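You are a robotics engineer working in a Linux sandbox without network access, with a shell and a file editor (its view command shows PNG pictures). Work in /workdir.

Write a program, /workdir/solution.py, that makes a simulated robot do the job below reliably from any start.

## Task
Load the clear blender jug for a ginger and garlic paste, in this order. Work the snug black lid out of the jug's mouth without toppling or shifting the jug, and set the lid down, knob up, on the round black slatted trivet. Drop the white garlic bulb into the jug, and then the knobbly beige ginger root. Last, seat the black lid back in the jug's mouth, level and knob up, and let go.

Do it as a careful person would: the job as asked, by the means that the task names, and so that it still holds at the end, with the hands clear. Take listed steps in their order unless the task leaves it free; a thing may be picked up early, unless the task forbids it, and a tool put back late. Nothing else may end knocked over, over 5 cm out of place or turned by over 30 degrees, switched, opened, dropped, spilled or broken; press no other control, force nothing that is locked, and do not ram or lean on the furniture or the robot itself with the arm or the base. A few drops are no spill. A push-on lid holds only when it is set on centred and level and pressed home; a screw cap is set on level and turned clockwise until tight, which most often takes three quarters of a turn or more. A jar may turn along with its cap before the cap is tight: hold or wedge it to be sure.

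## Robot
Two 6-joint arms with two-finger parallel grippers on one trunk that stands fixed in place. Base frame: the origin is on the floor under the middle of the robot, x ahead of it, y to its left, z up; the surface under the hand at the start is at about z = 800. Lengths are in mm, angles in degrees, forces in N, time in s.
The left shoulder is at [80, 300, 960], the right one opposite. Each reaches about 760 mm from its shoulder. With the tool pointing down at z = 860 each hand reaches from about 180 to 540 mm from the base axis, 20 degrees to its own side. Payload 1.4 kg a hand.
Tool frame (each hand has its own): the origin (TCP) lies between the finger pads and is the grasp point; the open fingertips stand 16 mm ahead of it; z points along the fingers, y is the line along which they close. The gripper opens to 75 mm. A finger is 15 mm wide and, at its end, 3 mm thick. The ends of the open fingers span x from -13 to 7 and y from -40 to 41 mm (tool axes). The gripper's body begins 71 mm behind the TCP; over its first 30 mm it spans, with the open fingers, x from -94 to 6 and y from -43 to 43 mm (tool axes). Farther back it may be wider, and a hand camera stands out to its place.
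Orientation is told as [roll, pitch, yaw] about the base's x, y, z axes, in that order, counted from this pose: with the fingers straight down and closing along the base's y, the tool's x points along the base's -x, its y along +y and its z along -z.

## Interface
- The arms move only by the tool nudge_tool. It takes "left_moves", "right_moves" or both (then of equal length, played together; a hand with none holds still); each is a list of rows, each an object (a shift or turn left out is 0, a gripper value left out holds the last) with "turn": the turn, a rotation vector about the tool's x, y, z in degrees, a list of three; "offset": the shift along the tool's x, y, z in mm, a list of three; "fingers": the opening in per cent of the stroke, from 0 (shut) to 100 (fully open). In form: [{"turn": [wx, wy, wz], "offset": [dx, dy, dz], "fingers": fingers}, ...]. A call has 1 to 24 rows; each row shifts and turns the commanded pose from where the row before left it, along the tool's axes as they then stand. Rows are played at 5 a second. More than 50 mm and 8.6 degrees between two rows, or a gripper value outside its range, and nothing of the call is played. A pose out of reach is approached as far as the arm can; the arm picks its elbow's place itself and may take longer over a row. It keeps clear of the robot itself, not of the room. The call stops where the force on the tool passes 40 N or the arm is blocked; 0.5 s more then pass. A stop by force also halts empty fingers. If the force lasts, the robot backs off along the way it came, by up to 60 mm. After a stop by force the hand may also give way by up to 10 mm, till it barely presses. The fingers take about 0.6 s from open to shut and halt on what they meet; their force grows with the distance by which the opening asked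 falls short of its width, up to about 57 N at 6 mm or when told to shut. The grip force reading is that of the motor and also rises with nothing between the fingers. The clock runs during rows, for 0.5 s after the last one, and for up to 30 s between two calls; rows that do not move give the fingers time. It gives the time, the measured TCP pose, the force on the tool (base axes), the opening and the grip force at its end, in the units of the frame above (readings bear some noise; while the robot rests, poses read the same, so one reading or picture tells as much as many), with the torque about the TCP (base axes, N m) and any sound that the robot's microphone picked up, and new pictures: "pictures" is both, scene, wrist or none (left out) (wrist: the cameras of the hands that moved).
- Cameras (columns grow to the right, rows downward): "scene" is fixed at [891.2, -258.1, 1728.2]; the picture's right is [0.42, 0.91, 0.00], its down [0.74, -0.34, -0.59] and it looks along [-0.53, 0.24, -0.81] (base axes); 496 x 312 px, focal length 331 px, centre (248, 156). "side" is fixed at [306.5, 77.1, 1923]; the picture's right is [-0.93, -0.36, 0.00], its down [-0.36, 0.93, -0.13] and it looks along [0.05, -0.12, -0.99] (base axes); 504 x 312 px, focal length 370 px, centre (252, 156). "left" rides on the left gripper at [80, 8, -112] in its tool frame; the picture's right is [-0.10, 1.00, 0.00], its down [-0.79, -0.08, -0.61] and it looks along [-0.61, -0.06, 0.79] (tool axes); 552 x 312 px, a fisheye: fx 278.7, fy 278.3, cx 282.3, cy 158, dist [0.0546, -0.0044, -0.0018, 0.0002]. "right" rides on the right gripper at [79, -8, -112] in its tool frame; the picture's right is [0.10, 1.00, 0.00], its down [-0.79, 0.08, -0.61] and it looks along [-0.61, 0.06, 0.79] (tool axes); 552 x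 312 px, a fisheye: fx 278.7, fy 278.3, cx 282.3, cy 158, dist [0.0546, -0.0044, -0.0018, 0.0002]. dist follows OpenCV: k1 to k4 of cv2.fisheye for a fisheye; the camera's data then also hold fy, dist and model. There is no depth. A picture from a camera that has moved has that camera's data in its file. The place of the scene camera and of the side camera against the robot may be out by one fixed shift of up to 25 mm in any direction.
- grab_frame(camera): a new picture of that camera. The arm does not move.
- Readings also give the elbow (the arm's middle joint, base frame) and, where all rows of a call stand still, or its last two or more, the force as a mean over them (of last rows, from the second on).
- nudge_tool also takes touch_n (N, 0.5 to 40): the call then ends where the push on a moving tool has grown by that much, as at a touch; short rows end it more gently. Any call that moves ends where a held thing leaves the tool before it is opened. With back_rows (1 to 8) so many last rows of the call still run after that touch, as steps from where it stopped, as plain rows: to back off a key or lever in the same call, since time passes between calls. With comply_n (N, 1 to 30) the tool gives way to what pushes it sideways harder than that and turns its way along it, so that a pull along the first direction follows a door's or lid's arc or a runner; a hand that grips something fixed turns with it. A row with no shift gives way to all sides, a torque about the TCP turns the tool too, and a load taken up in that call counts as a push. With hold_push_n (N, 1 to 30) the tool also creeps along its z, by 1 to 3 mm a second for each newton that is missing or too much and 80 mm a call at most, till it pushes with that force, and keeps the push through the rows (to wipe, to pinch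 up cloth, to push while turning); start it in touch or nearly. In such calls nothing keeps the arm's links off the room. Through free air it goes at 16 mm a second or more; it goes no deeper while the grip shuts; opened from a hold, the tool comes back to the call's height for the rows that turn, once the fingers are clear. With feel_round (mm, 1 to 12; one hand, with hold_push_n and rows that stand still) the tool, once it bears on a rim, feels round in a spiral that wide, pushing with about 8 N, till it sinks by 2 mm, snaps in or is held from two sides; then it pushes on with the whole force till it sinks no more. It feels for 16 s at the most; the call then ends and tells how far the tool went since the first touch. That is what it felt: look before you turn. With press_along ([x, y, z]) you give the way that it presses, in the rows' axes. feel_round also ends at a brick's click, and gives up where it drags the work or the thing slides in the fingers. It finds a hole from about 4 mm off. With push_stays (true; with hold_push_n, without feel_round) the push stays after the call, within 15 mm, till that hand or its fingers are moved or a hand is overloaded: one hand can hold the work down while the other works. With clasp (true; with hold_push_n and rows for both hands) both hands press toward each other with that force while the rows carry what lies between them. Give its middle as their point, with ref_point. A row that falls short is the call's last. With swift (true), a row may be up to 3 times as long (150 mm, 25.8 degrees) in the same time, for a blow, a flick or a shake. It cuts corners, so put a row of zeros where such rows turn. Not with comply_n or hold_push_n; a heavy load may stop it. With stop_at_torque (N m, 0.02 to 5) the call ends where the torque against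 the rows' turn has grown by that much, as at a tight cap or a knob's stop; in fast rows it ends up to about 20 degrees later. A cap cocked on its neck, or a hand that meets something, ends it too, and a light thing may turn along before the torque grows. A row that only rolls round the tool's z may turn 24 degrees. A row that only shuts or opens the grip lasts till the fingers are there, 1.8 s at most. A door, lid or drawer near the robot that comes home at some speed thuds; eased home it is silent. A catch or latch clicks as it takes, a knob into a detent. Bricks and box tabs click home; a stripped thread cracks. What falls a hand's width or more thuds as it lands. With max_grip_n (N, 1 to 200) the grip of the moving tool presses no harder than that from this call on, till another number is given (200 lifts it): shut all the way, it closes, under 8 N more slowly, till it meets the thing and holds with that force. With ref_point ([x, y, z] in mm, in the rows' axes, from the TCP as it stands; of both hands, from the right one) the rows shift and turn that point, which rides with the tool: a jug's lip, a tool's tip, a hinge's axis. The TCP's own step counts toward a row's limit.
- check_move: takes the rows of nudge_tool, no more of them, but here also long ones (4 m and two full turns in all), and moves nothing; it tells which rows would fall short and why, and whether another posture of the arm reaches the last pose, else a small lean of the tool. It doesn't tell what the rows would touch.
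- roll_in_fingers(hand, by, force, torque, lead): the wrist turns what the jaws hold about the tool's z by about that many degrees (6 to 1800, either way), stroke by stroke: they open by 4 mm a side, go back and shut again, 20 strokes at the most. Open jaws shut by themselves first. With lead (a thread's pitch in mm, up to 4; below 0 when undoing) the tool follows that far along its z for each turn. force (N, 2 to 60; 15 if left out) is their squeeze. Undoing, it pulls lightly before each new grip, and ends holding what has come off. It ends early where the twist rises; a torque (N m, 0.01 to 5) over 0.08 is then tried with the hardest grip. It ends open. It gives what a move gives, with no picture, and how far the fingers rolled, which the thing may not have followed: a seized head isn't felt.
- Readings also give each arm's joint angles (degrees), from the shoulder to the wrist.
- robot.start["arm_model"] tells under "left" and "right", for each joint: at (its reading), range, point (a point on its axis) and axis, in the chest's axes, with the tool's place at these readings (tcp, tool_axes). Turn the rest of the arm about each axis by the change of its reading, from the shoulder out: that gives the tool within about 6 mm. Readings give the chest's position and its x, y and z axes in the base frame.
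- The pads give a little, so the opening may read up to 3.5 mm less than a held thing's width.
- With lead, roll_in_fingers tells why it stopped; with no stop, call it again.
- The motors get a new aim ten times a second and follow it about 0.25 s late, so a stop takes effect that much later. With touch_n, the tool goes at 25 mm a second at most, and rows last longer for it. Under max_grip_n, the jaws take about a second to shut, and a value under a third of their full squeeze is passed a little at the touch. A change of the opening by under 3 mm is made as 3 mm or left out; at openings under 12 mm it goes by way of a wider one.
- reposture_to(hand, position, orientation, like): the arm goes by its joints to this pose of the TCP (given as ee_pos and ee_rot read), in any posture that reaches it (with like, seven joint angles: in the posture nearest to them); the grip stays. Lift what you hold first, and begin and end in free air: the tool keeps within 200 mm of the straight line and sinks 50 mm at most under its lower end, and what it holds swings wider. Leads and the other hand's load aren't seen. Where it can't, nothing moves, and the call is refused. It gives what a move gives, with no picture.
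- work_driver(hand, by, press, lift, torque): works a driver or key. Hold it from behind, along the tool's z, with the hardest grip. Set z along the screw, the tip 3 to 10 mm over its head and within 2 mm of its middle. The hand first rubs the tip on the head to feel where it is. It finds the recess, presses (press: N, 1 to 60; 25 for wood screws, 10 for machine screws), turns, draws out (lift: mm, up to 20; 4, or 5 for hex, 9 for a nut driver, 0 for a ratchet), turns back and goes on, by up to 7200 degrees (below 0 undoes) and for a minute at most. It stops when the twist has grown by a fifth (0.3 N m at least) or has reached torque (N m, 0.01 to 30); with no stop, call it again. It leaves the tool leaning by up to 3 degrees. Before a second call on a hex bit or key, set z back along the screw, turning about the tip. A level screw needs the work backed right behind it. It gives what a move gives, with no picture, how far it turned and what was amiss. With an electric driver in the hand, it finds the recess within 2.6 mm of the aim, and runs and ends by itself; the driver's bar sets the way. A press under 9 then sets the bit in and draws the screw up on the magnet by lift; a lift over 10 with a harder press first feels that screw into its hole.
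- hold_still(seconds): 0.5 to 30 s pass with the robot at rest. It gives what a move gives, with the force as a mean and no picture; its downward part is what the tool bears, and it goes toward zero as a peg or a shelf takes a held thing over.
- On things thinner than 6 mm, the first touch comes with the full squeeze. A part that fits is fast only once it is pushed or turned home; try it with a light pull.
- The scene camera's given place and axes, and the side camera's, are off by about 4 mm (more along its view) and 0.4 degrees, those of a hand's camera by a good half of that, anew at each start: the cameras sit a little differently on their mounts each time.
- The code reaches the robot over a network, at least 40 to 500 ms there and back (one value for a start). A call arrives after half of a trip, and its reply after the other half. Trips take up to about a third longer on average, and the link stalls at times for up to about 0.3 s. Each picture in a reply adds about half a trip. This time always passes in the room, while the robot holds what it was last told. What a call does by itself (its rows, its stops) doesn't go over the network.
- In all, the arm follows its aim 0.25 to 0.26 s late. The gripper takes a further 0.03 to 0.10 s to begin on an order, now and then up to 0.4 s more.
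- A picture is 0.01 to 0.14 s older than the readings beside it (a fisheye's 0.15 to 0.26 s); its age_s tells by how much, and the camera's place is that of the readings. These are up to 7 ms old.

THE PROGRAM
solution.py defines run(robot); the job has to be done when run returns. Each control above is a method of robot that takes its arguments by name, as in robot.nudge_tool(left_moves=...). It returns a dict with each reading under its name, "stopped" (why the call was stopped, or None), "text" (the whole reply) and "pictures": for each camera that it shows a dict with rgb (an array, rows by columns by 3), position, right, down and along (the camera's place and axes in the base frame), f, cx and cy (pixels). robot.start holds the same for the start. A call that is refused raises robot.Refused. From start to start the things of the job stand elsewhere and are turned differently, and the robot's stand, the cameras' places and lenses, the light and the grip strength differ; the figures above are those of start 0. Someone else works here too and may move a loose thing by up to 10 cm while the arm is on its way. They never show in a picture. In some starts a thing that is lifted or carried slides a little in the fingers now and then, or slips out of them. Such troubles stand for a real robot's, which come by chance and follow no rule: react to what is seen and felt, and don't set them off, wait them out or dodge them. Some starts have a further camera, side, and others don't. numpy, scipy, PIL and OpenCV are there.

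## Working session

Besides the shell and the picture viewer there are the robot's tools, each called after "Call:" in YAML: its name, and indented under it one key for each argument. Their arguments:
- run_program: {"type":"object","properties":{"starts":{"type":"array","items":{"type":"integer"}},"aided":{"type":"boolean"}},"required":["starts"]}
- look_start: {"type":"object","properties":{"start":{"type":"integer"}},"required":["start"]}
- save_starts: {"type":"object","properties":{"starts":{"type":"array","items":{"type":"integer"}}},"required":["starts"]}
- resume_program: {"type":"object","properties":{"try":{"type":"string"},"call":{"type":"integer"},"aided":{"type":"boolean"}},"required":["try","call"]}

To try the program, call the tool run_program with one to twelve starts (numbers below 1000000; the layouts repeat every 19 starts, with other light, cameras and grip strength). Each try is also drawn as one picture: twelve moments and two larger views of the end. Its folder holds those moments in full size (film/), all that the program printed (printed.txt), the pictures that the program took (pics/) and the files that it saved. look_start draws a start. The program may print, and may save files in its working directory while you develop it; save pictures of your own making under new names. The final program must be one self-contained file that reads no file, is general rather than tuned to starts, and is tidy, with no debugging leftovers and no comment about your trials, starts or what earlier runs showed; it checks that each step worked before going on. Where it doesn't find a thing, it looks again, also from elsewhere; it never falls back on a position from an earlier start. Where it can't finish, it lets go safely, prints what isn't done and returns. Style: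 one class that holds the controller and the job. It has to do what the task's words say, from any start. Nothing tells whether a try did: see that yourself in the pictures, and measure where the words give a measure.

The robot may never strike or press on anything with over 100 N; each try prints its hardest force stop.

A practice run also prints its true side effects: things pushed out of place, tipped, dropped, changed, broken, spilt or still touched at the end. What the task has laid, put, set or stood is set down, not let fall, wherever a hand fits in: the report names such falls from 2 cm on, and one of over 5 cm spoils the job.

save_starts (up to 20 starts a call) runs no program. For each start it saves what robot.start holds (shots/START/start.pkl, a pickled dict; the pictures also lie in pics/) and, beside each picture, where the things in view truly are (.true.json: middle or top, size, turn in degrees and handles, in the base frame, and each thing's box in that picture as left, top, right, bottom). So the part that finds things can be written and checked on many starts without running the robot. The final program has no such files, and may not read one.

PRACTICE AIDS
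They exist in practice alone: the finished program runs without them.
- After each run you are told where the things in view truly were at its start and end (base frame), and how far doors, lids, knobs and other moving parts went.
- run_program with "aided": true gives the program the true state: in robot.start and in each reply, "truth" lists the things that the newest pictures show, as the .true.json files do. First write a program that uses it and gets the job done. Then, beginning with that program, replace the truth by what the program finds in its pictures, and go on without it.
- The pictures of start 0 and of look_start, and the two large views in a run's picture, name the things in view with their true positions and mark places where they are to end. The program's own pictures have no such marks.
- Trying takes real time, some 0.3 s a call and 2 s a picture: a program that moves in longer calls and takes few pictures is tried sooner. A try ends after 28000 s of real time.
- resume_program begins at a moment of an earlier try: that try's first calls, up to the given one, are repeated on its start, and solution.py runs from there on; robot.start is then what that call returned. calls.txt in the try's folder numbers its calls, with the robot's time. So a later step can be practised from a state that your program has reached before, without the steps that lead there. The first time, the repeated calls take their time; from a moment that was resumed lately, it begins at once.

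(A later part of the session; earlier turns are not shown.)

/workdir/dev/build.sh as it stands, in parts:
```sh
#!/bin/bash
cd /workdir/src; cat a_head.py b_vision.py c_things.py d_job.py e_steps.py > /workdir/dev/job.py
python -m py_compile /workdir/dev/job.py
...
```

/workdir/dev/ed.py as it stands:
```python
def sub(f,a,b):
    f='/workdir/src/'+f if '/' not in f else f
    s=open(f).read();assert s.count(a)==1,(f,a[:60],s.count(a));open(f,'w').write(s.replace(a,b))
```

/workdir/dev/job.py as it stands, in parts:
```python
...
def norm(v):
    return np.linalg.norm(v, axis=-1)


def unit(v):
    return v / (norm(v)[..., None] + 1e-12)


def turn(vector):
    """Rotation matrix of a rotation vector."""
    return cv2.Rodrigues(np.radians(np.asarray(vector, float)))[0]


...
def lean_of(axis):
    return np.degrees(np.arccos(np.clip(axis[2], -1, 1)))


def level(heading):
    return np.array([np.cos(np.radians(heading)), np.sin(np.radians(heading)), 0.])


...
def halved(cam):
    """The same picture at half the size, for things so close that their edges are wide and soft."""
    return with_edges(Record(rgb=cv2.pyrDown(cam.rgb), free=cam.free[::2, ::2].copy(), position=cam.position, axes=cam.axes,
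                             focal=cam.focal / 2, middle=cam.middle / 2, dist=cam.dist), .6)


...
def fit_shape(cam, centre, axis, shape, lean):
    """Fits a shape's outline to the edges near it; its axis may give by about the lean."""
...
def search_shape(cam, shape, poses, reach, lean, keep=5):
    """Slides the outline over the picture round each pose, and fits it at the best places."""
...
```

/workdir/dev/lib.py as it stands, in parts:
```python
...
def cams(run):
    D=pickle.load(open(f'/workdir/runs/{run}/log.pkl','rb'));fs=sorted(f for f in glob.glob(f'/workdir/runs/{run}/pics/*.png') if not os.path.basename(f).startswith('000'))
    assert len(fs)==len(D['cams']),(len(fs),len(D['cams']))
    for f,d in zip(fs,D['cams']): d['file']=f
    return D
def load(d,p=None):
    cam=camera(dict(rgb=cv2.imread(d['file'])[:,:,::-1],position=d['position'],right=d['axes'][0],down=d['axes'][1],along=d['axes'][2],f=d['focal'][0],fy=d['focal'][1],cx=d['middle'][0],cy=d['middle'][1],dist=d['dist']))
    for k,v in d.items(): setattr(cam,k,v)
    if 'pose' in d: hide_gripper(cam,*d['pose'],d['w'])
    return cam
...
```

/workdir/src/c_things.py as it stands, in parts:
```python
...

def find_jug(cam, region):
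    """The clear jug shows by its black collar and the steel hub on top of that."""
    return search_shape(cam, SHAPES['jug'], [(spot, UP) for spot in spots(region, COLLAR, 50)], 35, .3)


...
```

```bash
cd /workdir; for s in 15 16; do echo == $s; awk '$1>=119 && $1<=150' runs/013_start$s/log.txt | cut -c1-200; done; echo == 17; awk '$1>=74 && $1<=92' runs/013_start17/log.txt | cut -c1-200
```

```text
== 15
119 195.8   glide l [582.5 237.7 865.2] miss [-0.3  1.1  0.3] F [-5.0, 0.8, 1.1] 
120 197.0   glide l [582.5 237.7 860.2] miss [ 5.4 -0.9  5.2] F [-2.0, 0.4, 0.6] 
121 198.5   glide l [582.5 237.7 860.2] miss [ 1.6 -0.7  0.4] F [-2.3, 1.5, 1.2] 
122 199.7   glide l [582.5 237.7 860.2] miss [ 1.5 -0.1  0.5] F [2.6, -1.7, 0.4] 
123 200.9   glide l [582.5 237.7 860.2] miss [1.6 0.3 0.6] F [-1.7, 0.3, -0.4] 
124 202.5   fingers 0 -> 50.8 60.2
125 203.3   held [12.9  1.2 26.1] ax [-44.8  -3.3 -35.6] sc 0.45 est-true [10.3 -5.7  2.1] lean 11.9 lid:[580  244  830.6]/0 jug:[ 454.3  -12  1005.5]/0
126 206.0   glide l [583.2 237.9 881. ] miss [-0.7  0.2 -5.2] F [-2.2, 0.1, -3.8] 
127 207.9   glide l [583.2 237.9 909. ] miss [ 1.2 -0.  -2.4] F [0.5, 0.4, -3.1] 
127 207.9 take_lid ['left'] -> True lid:[580  244  875.6]/1 jug:[ 454.3  -12  1005.5]/0
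128 210.2 STOPPED stopped in row 5 (left hand): the held thing left the tool; the commanded pose is now the  0.0 75.1
128 210.2   glide l [529.2 245.2 904.4] miss [ 2.1 -1.   2.1] F [-0.2, -0.4, 0.3] FAIL
128 210.2 carry_lid ['left'] -> False lid:[539  247  829.6]/0 jug:[ 454.3  -12  1005.5]/0
129 211.4   fingers 75 -> 74.8 0.1
130 213.6   glide l [503.7 247.5 957.8] miss [ 0.4 -0.1  0.4] F [3.4, -1.2, -2.1] 
130 213.6 rescue_lid ['left'] -> False lid:[539  247  829.6]/0 jug:[ 454.3  -12  1005.5]/0
130 213.6 move_lid ['jug'] -> False lid:[539  247  829.6]/0 jug:[ 454.3  -12  1005.5]/0
132 217.0   travel l [ 335.9   83.4 1041.8] tilt 24 
133 217.8   see jug left sc 0.48 d 407 raw-true [10.9 -9.  -7.1] lean 0.0 est-true [ 8.4 -6.3 -0.6] handle 165(166.0) 1.58/0.83 deficit 0.00 n 1
134 221.2   travel l [ 299.3  399.3 1090.6] tilt 25 
137 225.6   travel l [477.7 251.8 984.6] tilt 11 
138 226.4   see lid left sc 0.46 d 298 raw-true [ 5.7 -3.1  3.6] lean 4.3 REJECTED 
138 226.4   see lid left sc 0.43 d 295 raw-true [ 3.2 -4.1  5.4] lean 2.8 REJECTED 
138 226.4   see lid left sc 0.46 d 298 raw-true [ 5.7 -3.1  3.6] lean 4.3 est-true [ 5.7 -3.1  3.6] NEW 
138 226.4 lid_tilt ['left'] -> 40 lid:[539  247  829.6]/0 jug:[ 454.3  -12  1005.5]/0
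139 231.4   travel l [464.7 243.3 914.4] tilt 40 
140 232.2   see lid left sc 0.43 d 243 raw-true [ 4.4 -6.7  2.1] lean 0.6 REJECTED 
140 232.2   see lid left sc 0.43 d 243 raw-true [ 4.4 -6.7  2.1] lean 0.6 REJECTED 
140 232.2   see lid left sc 0.43 d 243 raw-true [ 4.4 -6.7  2.1] lean 0.6 est-true [ 4.7 -6.8  0.7] NEW 
141 236.5   glide l [502.6 245.3 886. ] miss [-0.4  0.   0.8] F [-4.3, -0.3, -0.4] 
142 237.3   see lid left sc 0.50 d 199 raw-true [ 5.8 -4.9 -0.1] lean 0.7 est-true [ 5.4 -5.7  0.6] 
143 240.9   glide l [527.  243.4 869.3] miss [ 0.1 -0.2  1.3] F [-3.9, 0.0, 0.4] 
144 241.8   see lid left sc 0.53 d 170 raw-true [ 7.4 -5.1  0.2] lean 0.2 est-true [ 6.3 -5.3  0.5] 
145 243.5   glide l [540.9 242.2 865.1] miss [-0.  -0.3  0.2] F [-5.1, 0.4, 0.6] 
146 244.8   glide l [540.9 242.2 860.1] miss [-1.  -0.1 -0. ] F [0.1, -1.5, 3.5] 
147 246.3   fingers 0 -> 50.8 59.8
148 247.2   held [15.   0.5 25.6] ax [-46.7  -0.1 -33.1] sc 0.43 est-true [ 5.4 -6.2  0.1] lean 14.5 lid:[540  249  830.6]/0 jug:[ 454.3  -12  1005.5]/0
149 249.8   glide l [540.3 242.9 880. ] miss [-1.1  0.1 -2.5] F [0.7, 0.8, -4.0] 
150 251.7   glide l [540.3 242.9 908. ] miss [ 0.1 -0.3 -1. ] F [-0.3, 0.1, -3.2] 
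150 251.7 take_lid ['left'] -> True lid:[539  248  876.6]/0 jug:[ 454.3  -12  1005.5]/0
== 16
119 202.4   glide l [522.  289.  862.7] miss [-1.9  0.7 -2. ] F [-1.6, 0.2, 1.3] 
120 203.7   glide l [522.  289.  857.7] miss [-0.9 -0.9 -0. ] F [-3.3, -0.2, 2.1] 
121 205.5   fingers 0 -> 50.8 56.6
122 206.4   held [18.7  0.  22.3] ax [-48.4  -0.7 -30.6] sc 0.52 est-true [-9.8  5.   0.4] lean 0.8 lid:[541  283  829.6]/0 jug:[ 630    50  1005.5]/0
123 209.2   glide l [522.1 288.2 877.7] miss [-0.2  0.1 -1.1] F [-0.2, 0.3, -3.4] 
124 211.1   glide l [522.1 288.2 905.7] miss [-0.1  0.1 -2.1] F [-0.4, 0.2, -4.3] 
124 211.1 take_lid ['left'] -> True lid:[540  283  875.6]/0 jug:[ 630    50  1005.5]/0
125 212.7   glide l [472.2 289.7 905.7] miss [-2.7  0.4 -4.8] F [3.5, 0.6, -2.5] 
126 214.7 STOPPED stopped in row 5 (left hand): the held thing left the tool; the commanded pose is now the  0.0 74.5
126 214.7   glide l [ 472.2  289.7 1080.7] miss [  1.5  -0.1 -87.5] F [-0.5, -0.4, -0.1] FAIL
126 214.7 carry_lid ['left'] -> False lid:[491  284  829.6]/0 jug:[ 630    50  1005.5]/0
127 216.2   fingers 75 -> 74.9 0.1
128 218.6   glide l [ 443.8  290.5 1041.5] miss [0.  0.5 2.2] F [1.0, -0.5, -4.8] 
128 218.6 rescue_lid ['left'] -> False lid:[491  284  829.6]/0 jug:[ 630    50  1005.5]/0
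128 218.6 move_lid ['jug'] -> False lid:[491  284  829.6]/0 jug:[ 630    50  1005.5]/0
130 222.2   travel l [ 473.1  117.7 1043. ] tilt 24 
131 223.1   see jug left sc 0.63 d 403 raw-true [-6.1 -0.3 -1.4] lean 0.0 est-true [-6.5  1.8 -0.1] handle -90(-90.0) 2.68/0.92 deficit 0.00 n 1
132 226.2   travel l [ 295.3  397.2 1090. ] tilt 24 
135 230.5   travel l [413.8 288.  980.3] tilt 11 
136 231.4   see lid left sc 0.51 d 296 raw-true [-10.9   2.2   0.6] lean 1.4 REJECTED 
136 231.4   see lid left sc 0.51 d 296 raw-true [-10.9   2.2   0.6] lean 1.4 REJECTED 
136 231.4   see lid left sc 0.51 d 296 raw-true [-10.9   2.2   0.6] lean 1.4 est-true [-9.7  1.9  0.5] NEW 
136 231.4 lid_tilt ['left'] -> 58 lid:[491  284  829.6]/0 jug:[ 630    50  1005.5]/0
137 237.1   travel l [396.4 288.3 907.5] tilt 58 
138 238.0   see lid left sc 0.58 d 231 raw-true [-11.1   3.6   1.8] lean 0.8 est-true [-10.9   2.7   0.7] 
139 239.8   glide l [434.4 288.2 883.3] miss [-0.8 -0.1 -0.9] F [-3.5, -1.4, 0.8] 
140 240.7   see lid left sc 0.54 d 188 raw-true [-10.9   4.6   0.9] lean 0.5 est-true [-10.9   3.7   0.8] 
141 242.5   glide l [458.1 288.3 866.8] miss [ 0.1 -0.2 -0.5] F [-3.1, -0.6, 2.2] 
142 243.4   see lid left sc 0.46 d 161 raw-true [-11.7   4.6   0.4] lean 1.0 est-true [-11.    4.1   0.8] 
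143 247.2   glide l [471.1 288.3 862.6] miss [ 2.3 -0.3  1. ] F [-4.5, -0.5, 0.7] 
144 248.4   glide l [471.1 288.3 862.6] miss [-2.6  0.3 -3.3] F [2.4, -0.9, -1.1] 
145 249.7   glide l [471.1 288.3 862.6] miss [ 1.6 -0.3  1. ] F [-0.4, 1.3, -2.2] 
146 250.9   glide l [471.1 288.3 862.6] miss [-1.2  0.7 -1.1] F [-1.0, -0.4, -0.6] 
147 252.2   glide l [471.1 288.3 857.6] miss [ 0.4 -0.4  0.1] F [0.1, 0.2, 3.2] 
148 254.0   fingers 0 -> 50.0 57.0
149 255.0   held [24.9 -4.7 13.8] ax [-48.5   0.6 -30.5] sc 0.43 est-true [-21.1  -0.5  -1.1] lean 0.7 lid:[491  284  830.6]/0 jug:[ 630    50  1005.5]/0
150 257.8   glide l [471.5 288.2 878. ] miss [ 1.3 -0.5  0.4] F [-0.1, -0.3, -6.0] 
== 17
 74 121.1   travel r [ 315.8 -196.7  969.6] tilt 11 
 75 122.0   see garlic right sc 0.76 d 306 raw-true [ -4.2   3.3 -13.2] lean 0.0 est-true [-9.3  0.8 -1.2] NEW 
 75 122.0   plan [ 371.3 -173.4  821. ] z [ 18.2   7.4 -53.8] closing 114 open 72
 76 123.7   travel r [ 357.7 -178.9  894.4] tilt 19 
 77 124.6   see garlic right sc 0.64 d 210 raw-true [ -6.    1.4 -11.6] lean 0.0 est-true [-8.9 -0.1 -1.5] 
 77 124.6   plan [ 371.5 -174.3  821. ] z [ 18.2   7.3 -53.8] closing 114 open 72
 78 126.4   fingers 72 -> 72.0 0.0
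 79 128.1   glide r [ 365.5 -176.7  858. ] miss [-1.6 -0.9 -1.2] F [0.5, 0.2, 2.1] 
 80 130.0   glide r [ 371.5 -174.3  821. ] miss [ 9.5  2.9 10.5] F [-2.3, -0.2, 4.4] 
 81 131.5   glide r [ 371.5 -174.3  821. ] miss [9.9 4.4 9.2] F [-5.0, -1.9, 5.2] 
 82 133.0   glide r [ 371.5 -174.3  821. ] miss [11.3  4.9  9.5] F [-5.6, -3.5, 4.9] 
 83 134.5   glide r [ 371.5 -174.3  821. ] miss [11.7  4.7  9.3] F [-3.6, -1.8, 4.3] 
 84 138.0   fingers 0 -> 0.0 0.0
 85 139.7   fingers 75 -> 75.0 0.0
 86 142.0   glide r [ 371.6 -175.3  894.2] miss [-7.3 -2.4 -0.8] F [0.6, -0.7, -2.7] 
 86 142.0 put_back ['right'] -> False 
 86 142.0 drop_in ['garlic'] -> False 
 87 144.2   travel r [ 291.  -206.4  962.1] tilt 16 
 88 145.1   see garlic right sc 0.71 d 304 raw-true [-1.3  3.  -9.3] lean 0.0 est-true [ 3.2  5.7 -1.6] 
 88 145.1   plan [ 373.5 -173.5  823.2] z [  9.2   3.7 -56.4] closing 66 open 72
 89 147.8   travel r [ 362.2 -177.9  898.7] tilt 16 
 90 148.7   see garlic right sc 0.67 d 205 raw-true [-4.1 -0.7 -5.7] lean 0.0 est-true [-1.6  2.8 -1.5] 
 90 148.7   plan [ 368.8 -176.4  823.2] z [  9.2   3.7 -56.4] closing 66 open 72
 91 150.4   fingers 72 -> 72.0 0.1
 92 152.1   glide r [ 365.8 -177.6  860.6] miss [0.5 0.3 1.6] F [-1.3, 1.1, 0.8] 
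```

```bash
cd /workdir; grep -h -E "held \[|push " runs/013_start*/log.txt | cut -c1-170 | sed 's/jug:.*//' 
```

```text
 44  75.7   held [15.9  0.1 26.3] ax [-36.5  -0.1 -44.1] sc 0.61 est-true [ 4.8 -4.8  0.8] lean 0.7 lid:[ 467    19  1004.6]/0 
 52  91.9   held [16.9  0.6 25.6] ax [-37.2  -0.2 -43.6] sc 0.54 est-true [ 7.1 -0.7 -0.6] lean 1.4 lid:[460  320  857.6]/1 
 57 100.1   held [17.4 -1.2 22.5] ax [-47.1   1.  -32.6] sc 0.46 est-true [ 4.5 -4.4  1.2] lean 14.9 lid:[462  320  830.6]/1 
 57 100.1   push 1.5 height 1.9 axis [14.6  1.8] shift [0. 0. 0.] lid:[462  320  830.6]/1 
118 215.8   held [12.6 -2.  23.7] ax [-45.7   1.6 -34.5] sc 0.43 est-true [ 2.1 -1.7  3.4] lean 13.0 lid:[462  320  829.6]/0 
126 231.8   held [12.1 -0.2 30.4] ax [-36.2  -0.3 -44.4] sc 0.63 est-true [ 7.6 -6.1  2. ] lean 12.9 lid:[ 468    19  1022.6]/11 
130 241.8   held [13.3  0.3 29.4] ax [-36.4  -0.5 -44.3] sc 0.66 est-true [ 5.9 -3.1  0.6] lean 0.1 lid:[ 465    18  1005.6]/1 
130 241.8   push 1.5 height 1.0 axis [-0.  -0.1] shift [0. 0. 0.] lid:[ 465    18  1005.6]/1 
132 244.7   held [12.9  0.4 29.4] ax [-36.3  -0.5 -44.3] sc 0.68 est-true [ 5.3 -3.1 -0. ] lean 0.2 lid:[ 465    18  1005.6]/1 
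132 244.7   push 5.0 height 0.4 axis [-0.1 -0.2] shift [0. 0. 0.] lid:[ 465    18  1005.6]/1 
 46  74.1   held [19.4 -0.4 21.8] ax [-44.9  -0.2 -35.7] sc 0.60 est-true [-0.1 -1.9  1. ] lean 1.0 lid:[ 555    -3  1004.6]/0 
 54  89.1   held [19.2 -0.  21.3] ax [-45.1  -0.1 -35.4] sc 0.50 est-true [-1.9  1.4 -0.5] lean 0.7 lid:[500  248  856.6]/1 
 59  97.0   held [19.2 -0.  21.3] ax [-45.1  -0.1 -35.4] sc 0.50 est-true [-3.6  1.6 -0.5] lean 0.2 lid:[503  247  830.6]/0 
 59  97.0   push 1.5 height 0.3 axis [ 0.1 -0.2] shift [0. 0. 0.] lid:[503  247  830.6]/0 
121 208.9   held [17.7 -0.1 22.8] ax [-45.4  -0.1 -35. ] sc 0.00 est-true [-3.2  2.3 -0.2] lean 0.0 lid:[503  247  830.6]/0 
129 223.8   held [17.8 -0.  23.2] ax [-44.8  -0.5 -35.7] sc 0.61 est-true [-0.4 -1.5  2.4] lean 0.4 lid:[ 554    -3  1025.6]/1 
136 233.7   held [18.1  0.1 23.7] ax [-44.7  -0.4 -35.8] sc 0.63 est-true [-1.2 -0.9  1. ] lean 0.6 lid:[ 557    -5  1004.6]/0 
136 233.7   push 1.5 height 0.1 axis [-0.5  0.4] shift [0. 0. 0.] lid:[ 557    -5  1004.6]/0 
138 236.3   held [17.6  0.1 23.5] ax [-44.1  -0.5 -36.5] sc 0.61 est-true [-1.2 -0.8 -1. ] lean 0.4 lid:[ 555    -3  1004.6]/0 
138 236.3   push 5.0 height -1.9 axis [-0.4  0.2] shift [0. 0. 0.] lid:[ 555    -3  1004.6]/0 
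 46  67.2   held [17.1  0.6 23.7] ax [-41.8  -0.5 -39.2] sc 0.58 est-true [-2.6  2.5  0.8] lean 1.1 lid:[ 530     3  1005.6]/0 
 58  95.3   held [17.1 -0.2 24.2] ax [-41.8  -0.3 -39.2] sc 0.58 est-true [-4.9  0.6 -0.9] lean 0.5 lid:[503  354  857.6]/2 
 63 102.5   held [17.4 -0.2 24.1] ax [-41.9  -0.3 -39.1] sc 0.55 est-true [-5.7  0.9 -1.7] lean 0.2 lid:[504  354  831.6]/2 
 63 102.5   push 1.5 height 0.2 axis [ 0.2 -0.1] shift [0. 0. 0.] lid:[504  354  831.6]/2 
125 205.6   held [16.6  0.  24.4] ax [-41.6  -0.7 -39.4] sc 0.54 est-true [-4.1 -1.1 -0.3] lean 0.9 lid:[504  354  830.6]/0 
133 220.0   held [16.8  0.8 24.2] ax [-41.6  -0.9 -39.3] sc 0.63 est-true [-3.3 -0.7  3.4] lean 1.0 lid:[ 530     2  1024.6]/1 
139 228.3   held [16.9  0.9 24.1] ax [-41.7  -1.  -39.3] sc 0.62 est-true [-3.8  0.1  1.5] lean 0.3 lid:[ 531     1  1005.6]/1 
139 228.3   push 1.5 height 1.6 axis [-0.2  0.2] shift [0. 0. 0.] lid:[ 531     1  1005.6]/1 
141 230.6   held [16.9  0.8 24.3] ax [-41.7  -0.9 -39.3] sc 0.60 est-true [-3.6  0.2 -0. ] lean 0.8 lid:[ 528     2  1004.6]/0 
141 230.6   push 5.0 height -0.9 axis [ 0.7 -0.4] shift [0. 0. 0.] lid:[ 528     2  1004.6]/0 
 45  84.1   held [19.3  0.5 20.4] ax [-47.5  -0.1 -32.1] sc 0.54 est-true [5.3 3.6 1.5] lean 0.2 lid:[ 581     2  1004.6]/0 
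 53 101.8   held [19.3  0.4 20.3] ax [-47.4  -0.1 -32.1] sc 0.55 est-true [ 3.4  3.6 -1.5] lean 0.4 lid:[500  336  857.6]/1 
 58 110.6   held [19.8  0.1 19.7] ax [-47.6  -0.3 -31.9] sc 0.47 est-true [ 1.9  3.6 -2.2] lean 0.4 lid:[501  335  831.6]/1 
 58 110.6   push 1.5 height -0.5 axis [ 0.4 -0.1] shift [0. 0. 0.] lid:[501  335  831.6]/1 
120 239.4   held [17.6  0.4 23.2] ax [-47.2  -0.7 -32.5] sc 0.45 est-true [3.  4.2 0.7] lean 0.9 lid:[501  335  829.6]/0 
128 256.6   held [16.8  0.4 24. ] ax [-47.   -0.5 -32.8] sc 0.55 est-true [ 5.2 -0.8  2. ] lean 0.3 lid:[ 581     1  1025.6]/1 
135 268.1   held [17.5  0.6 23.7] ax [-47.1  -0.6 -32.7] sc 0.58 est-true [4.6 1.5 0.8] lean 0.1 lid:[ 580    -1  1005.6]/1 
135 268.1   push 1.5 height 1.1 axis [-0.1 -0. ] shift [0. 0. 0.] lid:[ 580    -1  1005.6]/1 
137 271.2   held [17.1  0.9 24.3] ax [-46.4  -0.6 -33.6] sc 0.57 est-true [ 5.5  1.7 -0.8] lean 0.6 lid:[ 579    -1  1004.6]/0 
137 271.2   push 5.0 height -1.6 axis [-0.5  0.4] shift [0. 0. 0.] lid:[ 579    -1  1004.6]/0 
 49  72.3   held [17.1  0.1 26.5] ax [-37.1  -0.1 -43.7] sc 0.61 est-true [ 5.5 -7.7  0.9] lean 0.1 lid:[ 455   -11  1004.6]/0 
 57  86.2   held [17.2  0.4 26.6] ax [-37.    0.3 -43.8] sc 0.51 est-true [ 7.3 -7.6 -0.7] lean 0.4 lid:[581  243  859.6]/0 
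 61  92.4   held [17.8 -0.3 23.6] ax [-47.    0.8 -32.8] sc 0.44 est-true [ 4.9 -8.8  0.7] lean 15.1 lid:[580  244  830.6]/0 
 61  92.4   push 1.5 height 1.2 axis [14.8 -1.4] shift [0. 0. 0.] lid:[580  244  830.6]/0 
125 203.3   held [12.9  1.2 26.1] ax [-44.8  -3.3 -35.6] sc 0.45 est-true [10.3 -5.7  2.1] lean 11.9 lid:[580  244  830.6]/0 
148 247.2   held [15.   0.5 25.6] ax [-46.7  -0.1 -33.1] sc 0.43 est-true [ 5.4 -6.2  0.1] lean 14.5 lid:[540  249  830.6]/0 
156 260.9   held [13.6  0.6 28.4] ax [-36.2  -0.5 -44.4] sc 0.58 est-true [ 7.6 -9.3  1.8] lean 14.6 lid:[ 456   -10  1026.6]/13 
160 270.1   held [14.5  0.2 28.6] ax [-36.4  -0.1 -44.2] sc 0.63 est-true [ 7.6 -6.5  0.4] lean 0.3 lid:[ 455   -11  1005.6]/1 
160 270.1   push 1.5 height 1.1 axis [0.3 0.2] shift [0. 0. 0.] lid:[ 455   -11  1005.6]/1 
162 272.5   held [14.4  0.2 28.1] ax [-36.3   0.  -44.3] sc 0.61 est-true [ 5.6 -7.8 -0.7] lean 0.3 lid:[ 456   -11  1005.6]/1 
162 272.5   push 5.0 height 0.1 axis [0.2 0.2] shift [0. 0. 0.] lid:[ 456   -11  1005.6]/1 
 46  73.0   held [20.   0.8 20. ] ax [-48.5  -0.1 -30.5] sc 0.61 est-true [-7.8  2.8  1.3] lean 0.4 lid:[ 631    52  1004.6]/0 
 54  87.6   held [19.3  0.3 20.7] ax [-48.5  -0.2 -30.5] sc 0.51 est-true [-9.4  4.3 -0.4] lean 0.2 lid:[542  285  859.6]/1 
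 58  93.6   held [19.8 -0.3 20. ] ax [-48.5  -0.2 -30.5] sc 0.51 est-true [-10.1   4.8  -0.7] lean 0.2 lid:[540  284  830.6]/0 
 58  93.6   push 1.5 height 0.2 axis [-0.2 -0.1] shift [0. 0. 0.] lid:[540  284  830.6]/0 
122 206.4   held [18.7  0.  22.3] ax [-48.4  -0.7 -30.6] sc 0.52 est-true [-9.8  5.   0.4] lean 0.8 lid:[541  283  829.6]/0 
149 255.0   held [24.9 -4.7 13.8] ax [-48.5   0.6 -30.5] sc 0.43 est-true [-21.1  -0.5  -1.1] lean 0.7 lid:[491  284  830.6]/0 
157 269.9   held [25.6  7.3 19. ] ax [-50.4  -2.  -27.2] sc 0.43 est-true [-9.5 10.3  1.1] lean 4.9 lid:[ 642    50  1023.6]/1 
164 281.7   held [26.4  4.9 19.2] ax [-51.6  -1.7 -24.9] sc 0.55 est-true [-12.5   7.6  -3. ] lean 1.2 lid:[ 637    40  1016.6]/6 
164 281.7   push 1.5 height 8.3 axis [1.2 0.3] shift [0. 0. 0.] lid:[ 637    40  1016.6]/6 
166 284.7   held [24.9  6.9 20.4] ax [-50.3  -2.4 -27.4] sc 0.47 est-true [-9.7  9.9 -1.1] lean 0.4 lid:[ 635    41  1025.6]/4 
173 295.2   held [27.2  6.3 18. ] ax [-51.7  -2.2 -24.6] sc 0.54 est-true [-12.6  10.4  -2.4] lean 1.9 lid:[ 637    40  1015.6]/5 
173 295.2   push 1.5 height 7.9 axis [ 1.8 -0.3] shift [ 3.7 -1.6  0. ] lid:[ 637    40  1015.6]/5 
175 298.1   held [25.4  7.4 19.7] ax [-50.4  -2.  -27.2] sc 0.44 est-true [-9.5 11.1 -0.1] lean 0.2 lid:[ 637    40  1028.6]/4 
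182 309.3   held [23.4  0.9 23.6] ax [-51.4  -0.9 -25.3] sc 0.52 est-true [-8.7  3.2 -1.4] lean 1.7 lid:[ 633    41  1015.6]/6 
182 309.3   push 1.5 height 8.9 axis [1.1 1.3] shift [-3.7  1.6  0. ] lid:[ 633    41  1015.6]/6 
184 312.2   held [24.8  4.6 19.6] ax [-50.3  -0.7 -27.5] sc 0.47 est-true [-10.8   6.8  -0.2] lean 1.3 lid:[ 630    44  1030.6]/4 
188 319.0   held [17.1  4.2 14.5] ax [-44.8  -1.9 -35.7] sc 0.51 est-true [-10.9   9.7   8.5] lean 10.9 lid:[ 636    45  1012.6]/4 
188 319.0   push 1.5 height 15.8 axis [-10.3   3.2] shift [1.6 3.7 0. ] lid:[ 636    45  1012.6]/4 
190 321.9   held [25.3  4.6 19.2] ax [-50.3  -0.9 -27.4] sc 0.44 est-true [-10.9  10.3  -0.7] lean 0.4 lid:[ 637    46  1029.6]/4 
197 332.5   held [24.6  3.4 22.6] ax [-50.2  -1.3 -27.7] sc 0.45 est-true [-8.4  6.3 -1.4] lean 0.5 lid:[ 633    48  1008.6]/3 
197 332.5   push 1.5 height 1.9 axis [-0.4 -0.2] shift [-1.3  4.5  0. ] lid:[ 633    48  1008.6]/3 
199 335.0   held [22.9  1.1 23.9] ax [-49.9  -0.3 -28.2] sc 0.54 est-true [-7.4  3.8 -3.3] lean 0.5 lid:[ 631    48  1006.6]/2 
199 335.0   push 5.0 height -2.0 axis [0.1 0.5] shift [-1.3  4.5  0. ] lid:[ 631    48  1006.6]/2 
 48  73.5   held [18.3 -1.5 27.4] ax [-44.7   0.9 -35.8] sc 0.53 est-true [-0.7 -3.1 -1.6] lean 1.3 lid:[ 503   -88  1004.6]/0 
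 60  99.5   held [18.7  0.2 22. ] ax [-44.9  -0.2 -35.6] sc 0.50 est-true [-4.3  5.7  1.7] lean 1.6 lid:[437  220  857.6]/1 
 65 107.3   held [18.8  0.3 21.5] ax [-44.9  -0.3 -35.5] sc 0.40 est-true [-5.7  6.   1.2] lean 0.6 lid:[445  217  830.6]/1 
 65 107.3   push 1.5 height 2.0 axis [-0.6 -0.1] shift [0. 0. 0.] lid:[445  217  830.6]/1 
163 281.9   held [18.3  0.5 22.1] ax [-45.2  -0.2 -35.2] sc 0.00 est-true [-6.4  4.1  0.1] lean 0.0 lid:[445  217  830.6]/0 
171 296.9   held [19.2 -1.  26.7] ax [-45.9   0.5 -34.2] sc 0.60 est-true [-4.  -3.6 -1.5] lean 2.1 lid:[ 504   -90  1024.6]/1 
178 307.3   held [18.3 -1.  26.1] ax [-45.    0.4 -35.5] sc 0.57 est-true [-2.6 -2.  -0.8] lean 1.7 lid:[ 502   -88  1006.6]/1 
178 307.3   push 1.5 height 0.8 axis [-1.3  1.1] shift [0. 0. 0.] lid:[ 502   -88  1006.6]/1 
180 309.6   held [18.1 -1.1 27.3] ax [-44.7   0.5 -35.8] sc 0.54 est-true [-3.5 -3.8 -3.9] lean 0.9 lid:[ 501   -87  1005.6]/1 
180 309.6   push 5.0 height -3.3 axis [-0.2  0.8] shift [0. 0. 0.] lid:[ 501   -87  1005.6]/1 
 46  72.6   held [19.1  0.3 22.9] ax [-41.4  -0.4 -39.6] sc 0.57 est-true [-1.   1.8  0.8] lean 0.7 lid:[ 561    62  1004.6]/0 
 74 133.9   held [19.1  0.1 23. ] ax [-41.5  -0.1 -39.5] sc 0.51 est-true [-4.6  2.9 -0.8] lean 0.6 lid:[596  306  857.6]/1 
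 78 139.8   held [13.8  1.6 18.5] ax [-47.6  -0.7 -31.9] sc 0.48 est-true [-5.   5.2  5.8] lean 9.6 lid:[598  306  830.6]/1 
 78 139.8   push 1.5 height 6.6 axis [ 9.5 -0.8] shift [0. 0. 0.] lid:[598  306  830.6]/1 
```

```bash
cd /workdir/dev; cat lib.py h4.py; ls ../runs/013_start16/pics | head -5; ls ../runs/013_start16/pics | wc -l
```

```text
import sys,pickle,glob,json,time,os
for _f in ('a_head','b_vision','c_things'): exec(compile(open(f'/workdir/src/{_f}.py').read(),_f,'exec'))
np.set_printoptions(precision=1,suppress=True,linewidth=200)
def canvas(cam,S=1.5,g=.65):
    return cv2.resize((255*(cam.rgb[:,:,::-1]/255.)**g).astype('uint8'),None,fx=S,fy=S,interpolation=cv2.INTER_CUBIC)
def draw(im,cam,P,S=1.5,col=(0,255,0)):
    for u in project(cam,np.asarray(P)):
        if abs(u).max()<5000: cv2.circle(im,(int((u[0]+.5)*S-.5),int((u[1]+.5)*S-.5)),1,col,-1)
def sheet(ims,cols,out='/workdir/pics/a.png'):
    h,w=ims[0].shape[:2];ims=[cv2.resize(i,(w,h)) for i in ims]
    while len(ims)%cols: ims.append(ims[0]*0)
    cv2.imwrite(out,np.vstack([np.hstack(ims[i:i+cols]) for i in range(0,len(ims),cols)]))
NAMES={'lid':'blender lid','trivet':'trivet','garlic':'garlic bulb','ginger':'ginger root','jug':'blender jug'}
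def cams(run):
    D=pickle.load(open(f'/workdir/runs/{run}/log.pkl','rb'));fs=sorted(f for f in glob.glob(f'/workdir/runs/{run}/pics/*.png') if not os.path.basename(f).startswith('000'))
    assert len(fs)==len(D['cams']),(len(fs),len(D['cams']))
    for f,d in zip(fs,D['cams']): d['file']=f
    return D
def load(d,p=None):
    cam=camera(dict(rgb=cv2.imread(d['file'])[:,:,::-1],position=d['position'],right=d['axes'][0],down=d['axes'][1],along=d['axes'][2],f=d['focal'][0],fy=d['focal'][1],cx=d['middle'][0],cy=d['middle'][1],dist=d['dist']))
    for k,v in d.items(): setattr(cam,k,v)
    if 'pose' in d: hide_gripper(cam,*d['pose'],d['w'])
    return cam
def crop(im,cam,p,half,S,size=330):
    u=(project(cam,np.asarray(p,float))+.5)*S;h=int(half*scale_at(cam,np.asarray(p,float))*S)
    return cv2.resize(cv2.getRectSubPix(im,(2*h,2*h),(float(u[0]),float(u[1]))),(size,size),interpolation=cv2.INTER_AREA)
from lib import *
import re
ims=[]
for run in sys.argv[1:]:
  D=cams(run);H={}
  for l in open(f'/workdir/runs/{run}/log.txt'):
    m=re.match(r' *(\d+) .*held \[(.*?)\] ax \[(.*?)\] sc (\S+)',l)
    if m: H[int(m[1])]=(np.array(m[2].split(),float),unit(np.array(m[3].split(),float)),m[4])
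  for d in D['cams']:
    if d['n'] in H and d['source'] in HANDS:
        cam=load(d);p,R=d['pose'];c,a,sc=H[d['n']]
        im=canvas(cam,1.2,.6);draw(im,cam,p+R@c+outline(cam,p+R@c,R@a,SHAPES['held lid'])[0],1.2);cv2.putText(im,'%s %d %s %s'%(run,d['n'],c,sc),(3,360),0,.6,(0,255,255));ims.append(im)
sheet(ims[:6],2)
000_left.json
000_left.png
000_right.json
000_right.png
000_scene.json
132
```

```bash
cd /workdir/dev; sed -i 's/sheet(ims\[:6\],2)/sheet(ims[int(os.environ.get("F",0)):][:6],2)/' h4.py; F=3 python h4.py 013_start16
```

```text
(no output)
```

View /workdir/pics/a.png

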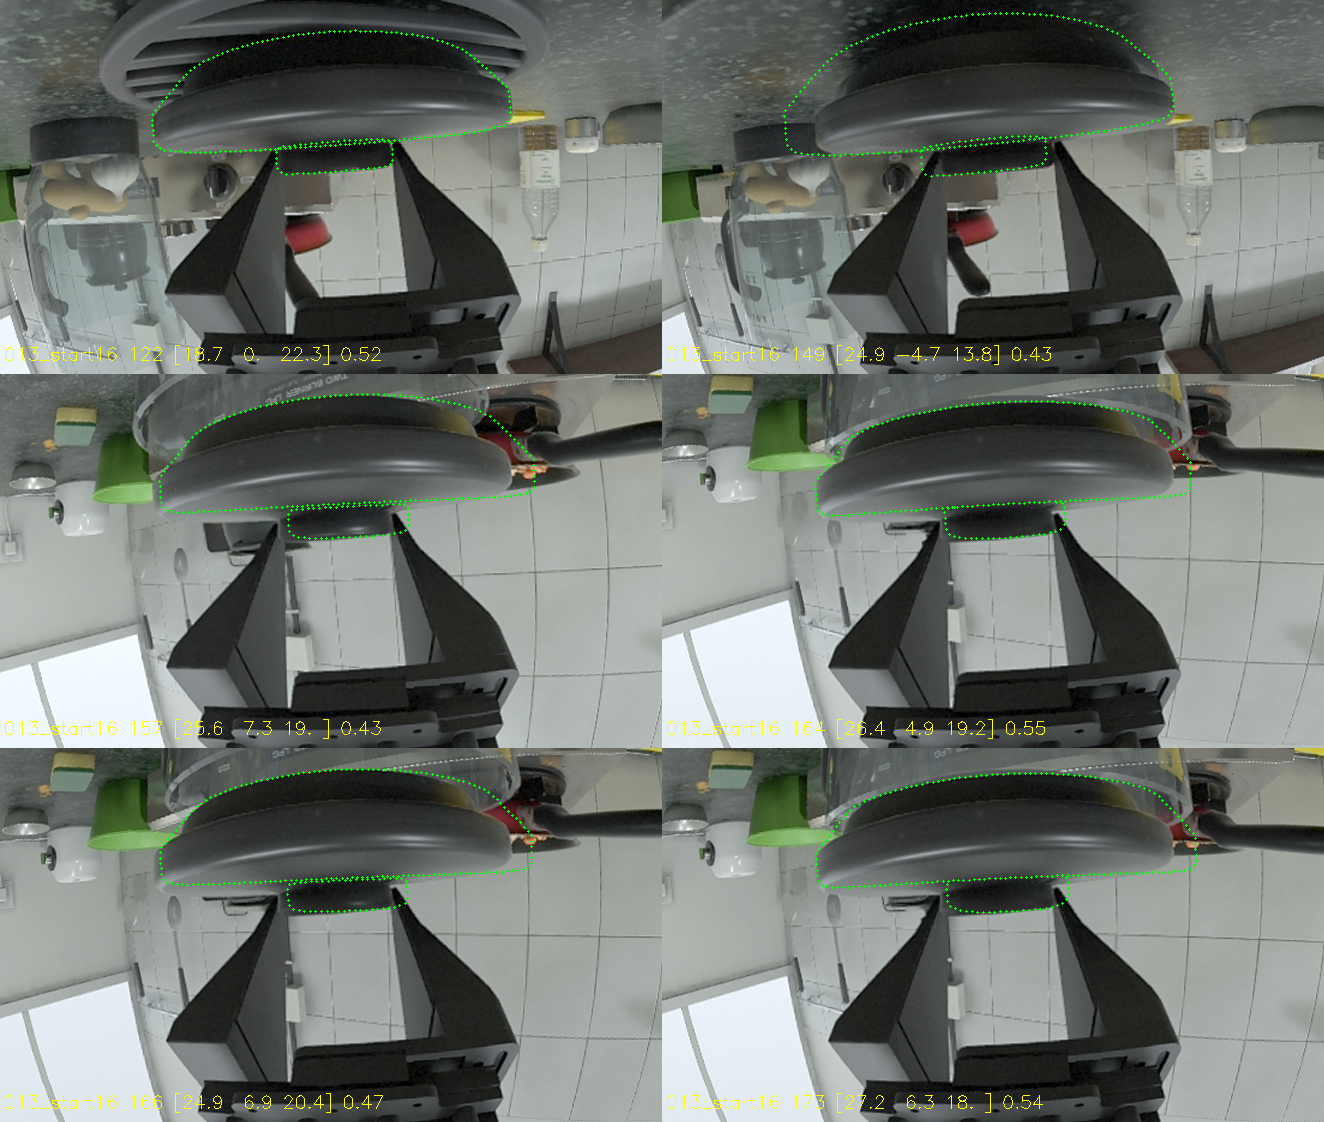

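```bash
cd /workdir/dev; F=1 python h4.py 013_start15
```

```text
(no output)
```

View /workdir/pics/a.png

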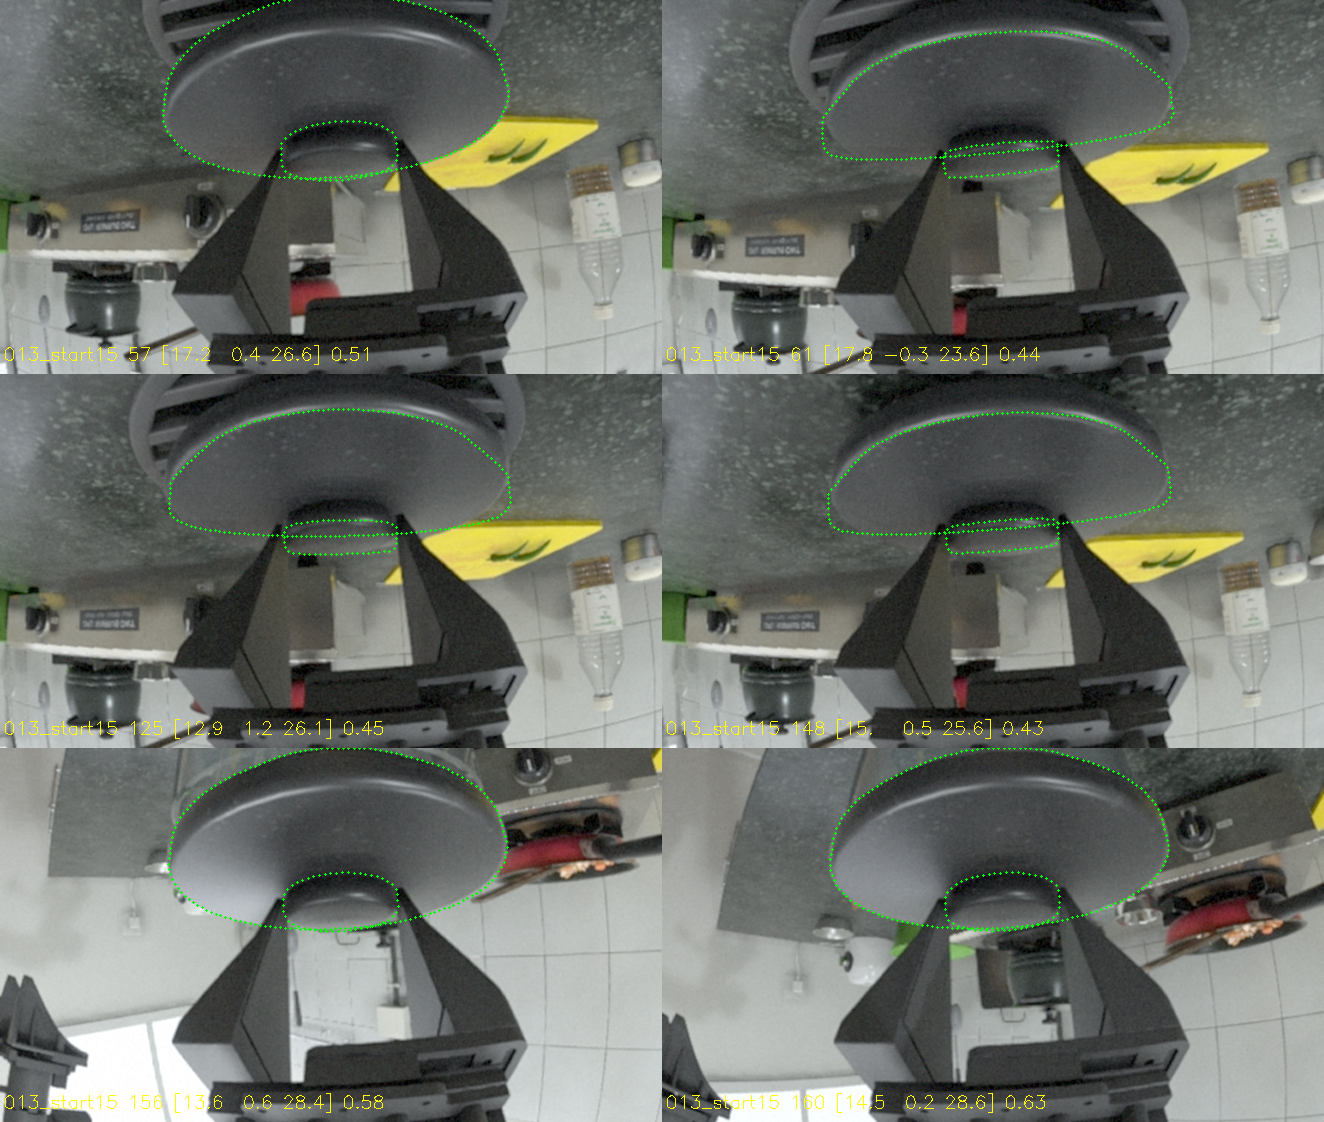

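```bash
cd /workdir/dev; cat > /tmp/e1.py <<'E'
from ed import sub
sub('c_things.py','''def find_jug(cam, region):''','''def find_held_lid(cam, position, frame, guess):
    """The lid in the fingers (tool frame). It may have slid or pivoted between the pads, but not sideways."""
    shape, sight, poses = SHAPES['held lid'], unit(position + frame @ guess.centre - cam.position), []
    for angle, depth in product((0, -5, 5, -10, 10, -16, 16, -23, 23), (0, -7, 7)):
        pivot = frame @ turn([0, angle, 0])
        poses.append((position + frame @ TIP + pivot @ (guess.centre - TIP) + depth * sight, pivot @ guess.axis))
    poses = poses[:3] + [(seen.centre, seen.axis) for seen in search_shape(halved(cam), shape, poses, 10, 6., 6)]
    found = [fit_shape(cam, *pose, shape, 6.) for pose in poses]
    for seen in found:
        seen.centre, seen.axis = frame.T @ (seen.centre - position), frame.T @ seen.axis
        sideways = np.abs([seen.centre[1], np.degrees(seen.axis[1])])
        change = norm(seen.centre - guess.centre) + np.degrees(norm(seen.axis - guess.axis))
        seen.score -= .03 * np.maximum(sideways - 1.5, 0).sum() + .006 * change
    return max(found, key=lambda seen: seen.score)


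def find_jug(cam, region):''')
E
python - < /tmp/e1.py
cat > h6.py <<'E'
from lib import *
import re
from multiprocessing import Pool
def job(run):
  out=[]
  try: D=cams(run)
  except Exception as e: return [run+' '+str(e)]
  H={};tilt=None
  for l in open(f'/workdir/runs/{run}/log.txt'):
    m=re.search(r'lid_tilt .*-> (\d+)',l)
    if m: tilt=int(m[1])
    m=re.match(r' *(\d+) .*held \[(.*?)\] ax \[(.*?)\] sc (\S+).*lid:\[(.*?)\]/(\d+)',l)
    if m: H[int(m[1])]=(tilt,np.array(m[2].split(),float),np.array(m[5].split(),float),m[6])
  for d in D['cams']:
    if d['n'] in H and d['source'] in HANDS:
        cam=load(d);p,R=d['pose'];tilt,c,tr,tt=H[d['n']];F=aim(0,tilt)
        g=Record(centre=TIP-F.T@(KNOB_FOOT*UP+2*level(0)),axis=F.T@UP)
        if PERT is not None:
            pv=turn([0,PERT[0],0]);g2=Record(centre=TIP+pv@(g.centre-TIP)+[PERT[1],0,PERT[2]],axis=pv@g.axis)
        else: g2=g
        t=time.time();s=find_held_lid(cam,p,R,g2)
        out.append('%s %3d t%d z%4d sc %.2f dc %s dax %s lean %.1f/%s %.2fs'%(run,d['n'],tilt,tr[2],s.score,s.centre-g.centre,np.degrees(np.cross(g.axis,s.axis)),lean_of(R@s.axis),tt,time.time()-t))
  return out
PERT=eval(os.environ.get('PERT','None'))
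runs=[os.path.basename(r) for a in sys.argv[1:] for r in sorted(glob.glob(f'/workdir/runs/{a}*'))]
with Pool(8) as P:
    for o in P.map(job,runs): print('\n'.join(o))
E
nproc; OMP_NUM_THREADS=1 python h6.py 011 012 013 > /tmp/h6.txt; wc -l /tmp/h6.txt; cat /tmp/h6.txt | awk '{print}' | cut -c5- | grep -E "z ?8[0-9][0-9]"
```

```text
2
101 /tmp/h6.txt
start0  54 t50 z 857 sc 0.40 dc [ 2.5  0.3 -1.7] dax [ 0.   1.1 -0. ] lean 1.5/1 1.52s
start0 137 t50 z 830 sc 0.41 dc [-1.2  0.8  1.4] dax [-0.9 -1.6  1. ] lean 2.2/0 1.50s
start14  57 t64 z 859 sc 0.70 dc [ 1.6  0.3 -1. ] dax [ 0.   0.7 -0. ] lean 0.6/0 1.40s
start14 131 t66 z 830 sc 0.41 dc [ 0.7 -2.2 -0.5] dax [-1.  -3.   2.2] lean 3.8/0 0.88s
start18  56 t52 z 862 sc 0.49 dc [ 2.6  0.1 -2.9] dax [-0.2  0.2  0.3] lean 1.3/0 0.56s
start18 153 t52 z 829 sc 0.34 dc [ 0.8  0.1 -0.7] dax [-0.3  0.2  0.3] lean 0.6/0 0.53s
start3  55 t48 z 857 sc 0.63 dc [ 0.5  0.6 -0.2] dax [-0.2  0.1  0.2] lean 0.6/1 1.69s
start3 124 t48 z 829 sc 0.41 dc [-1.4  0.4  1.8] dax [-0.4  0.6  0.4] lean 0.6/0 1.55s
start5  57 t58 z 859 sc 0.60 dc [-0.1  0.   2.4] dax [-0.1 -0.6  0.1] lean 0.5/1 1.64s
start5 137 t58 z 829 sc 0.51 dc [ 0.9 -0.2  0.7] dax [-0.3 -0.4  0.4] lean 1.0/0 1.13s
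start9  55 t42 z 855 sc 0.41 dc [-0.1  0.4  1.7] dax [ 0.2 -0.6 -0.2] lean 2.9/3 0.56s
start9 137 t42 z 830 sc 0.36 dc [-0.5  0.4  0.1] dax [-0.6  0.7  0.5] lean 0.8/0 0.54s
start0  53 t50 z 859 sc 0.44 dc [ 2.4  0.4 -2.5] dax [-0.   0.8  0.1] lean 0.5/1 1.67s
start0 129 t50 z 829 sc 0.38 dc [-2.1  0.7  1.9] dax [-0.9 -1.8  1. ] lean 2.6/0 1.55s
start5  57 t58 z 860 sc 0.57 dc [ 0.4 -0.   0.5] dax [-0.  -0.5  0.1] lean 1.1/1 1.63s
start5 129 t58 z 830 sc 0.54 dc [ 1.1 -0.1  0.3] dax [-0.3 -0.6  0.5] lean 1.2/0 1.50s
start5 153 t58 z 829 sc 0.51 dc [0.9 0.3 0.3] dax [-0.3 -0.7  0.4] lean 1.1/0 1.25s
start9  54 t42 z 860 sc 0.45 dc [ 0.6  0.3 -0.6] dax [-0.1  0.2  0. ] lean 2.8/3 0.55s
start9 184 t42 z 830 sc 0.33 dc [ 0.5  0.3 -3.4] dax [-0.2  1.3  0.2] lean 1.2/0 1.33s
start10  52 t40 z 857 sc 0.53 dc [ 1.   0.6 -0.2] dax [-0.1  0.5  0.1] lean 1.4/1 1.55s
start10  57 t40 z 830 sc 0.43 dc [ 0.4  0.5 -0.4] dax [ 0.1  0.3 -0.1] lean 0.2/1 0.55s
start10 118 t40 z 829 sc 0.37 dc [-0.9 -0.8  0.5] dax [-1.   1.2  0.8] lean 1.9/0 0.61s
start11  54 t52 z 856 sc 0.49 dc [ 1.5 -0.  -2.1] dax [-0.1 -0.1  0.1] lean 0.7/1 0.56s
start11  59 t52 z 830 sc 0.34 dc [ 1.5  0.4 -2.2] dax [-0.1 -0.4  0.2] lean 0.4/0 1.26s
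start11 121 t52 z 830 sc 0.39 dc [ 0.6  0.1 -0.3] dax [-0.3 -0.2  0.3] lean 0.7/0 1.70s
start12  58 t46 z 857 sc 0.58 dc [ 0.3 -0.2 -0.5] dax [-0.2  0.8  0.2] lean 0.5/2 1.60s
start12  63 t46 z 831 sc 0.54 dc [ 0.6 -0.2 -0.5] dax [-0.2  1.   0.2] lean 0.2/2 1.76s
start12 125 t46 z 830 sc 0.53 dc [-0.2  0.  -0.3] dax [-0.5  0.6  0.5] lean 0.9/0 1.47s
start13  53 t56 z 857 sc 0.53 dc [ 1.1  0.4 -2.1] dax [-0.1 -0.1  0.1] lean 0.4/1 1.11s
start13  58 t56 z 831 sc 0.45 dc [ 1.7  0.1 -2.8] dax [-0.1  0.2  0.2] lean 0.4/1 0.52s
start13 120 t56 z 829 sc 0.44 dc [-0.5  0.5  0.7] dax [-0.4 -0.5  0.6] lean 0.8/0 0.78s
start15  57 t40 z 859 sc 0.50 dc [1.4 0.4 0.7] dax [ 0.2  0.2 -0.2] lean 0.4/0 1.58s
start15  61 t40 z 830 sc 0.36 dc [-0.9  0.1  3.6] dax [ 0.4 -0.1 -0.3] lean 0.2/0 0.83s
start15 125 t40 z 830 sc 0.36 dc [-0.1  0.5  0.6] dax [ 0.1  0.1 -0.1] lean 0.2/0 0.85s
start15 148 t40 z 830 sc 0.36 dc [-1.6  0.7  2.2] dax [-0.  -0.6  0. ] lean 0.8/0 1.12s
start16  54 t58 z 859 sc 0.50 dc [ 1.   0.3 -1.3] dax [-0.1 -0.1  0.1] lean 0.2/1 0.53s
start16  58 t58 z 830 sc 0.49 dc [ 1.4 -0.3 -2. ] dax [-0.1 -0.2  0.1] lean 0.2/0 0.59s
start16 122 t58 z 829 sc 0.51 dc [0.3 0.  0.3] dax [-0.4 -0.3  0.6] lean 0.8/0 1.08s
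start16 149 t58 z 830 sc 0.41 dc [0.4 0.3 0.1] dax [-0.2 -0.3  0.3] lean 0.5/0 1.33s
start17  60 t52 z 857 sc 0.49 dc [ 1.   0.2 -1.4] dax [-0.1 -0.4  0.1] lean 1.6/1 0.79s
start17  65 t52 z 830 sc 0.40 dc [ 1.1  0.3 -1.8] dax [-0.2 -0.4  0.2] lean 0.6/1 1.39s
start17 163 t52 z 830 sc 0.38 dc [ 1.3  0.5 -1.4] dax [-0.5 -0.3  0.7] lean 0.8/0 0.80s
start4  74 t46 z 857 sc 0.49 dc [ 2.3  0.1 -1.7] dax [-0.1  0.5  0.1] lean 0.6/1 1.06s
start4  78 t46 z 830 sc 0.39 dc [ 1.5  0.7 -1.7] dax [-0.1  0.7  0.1] lean 0.4/1 0.84s
```

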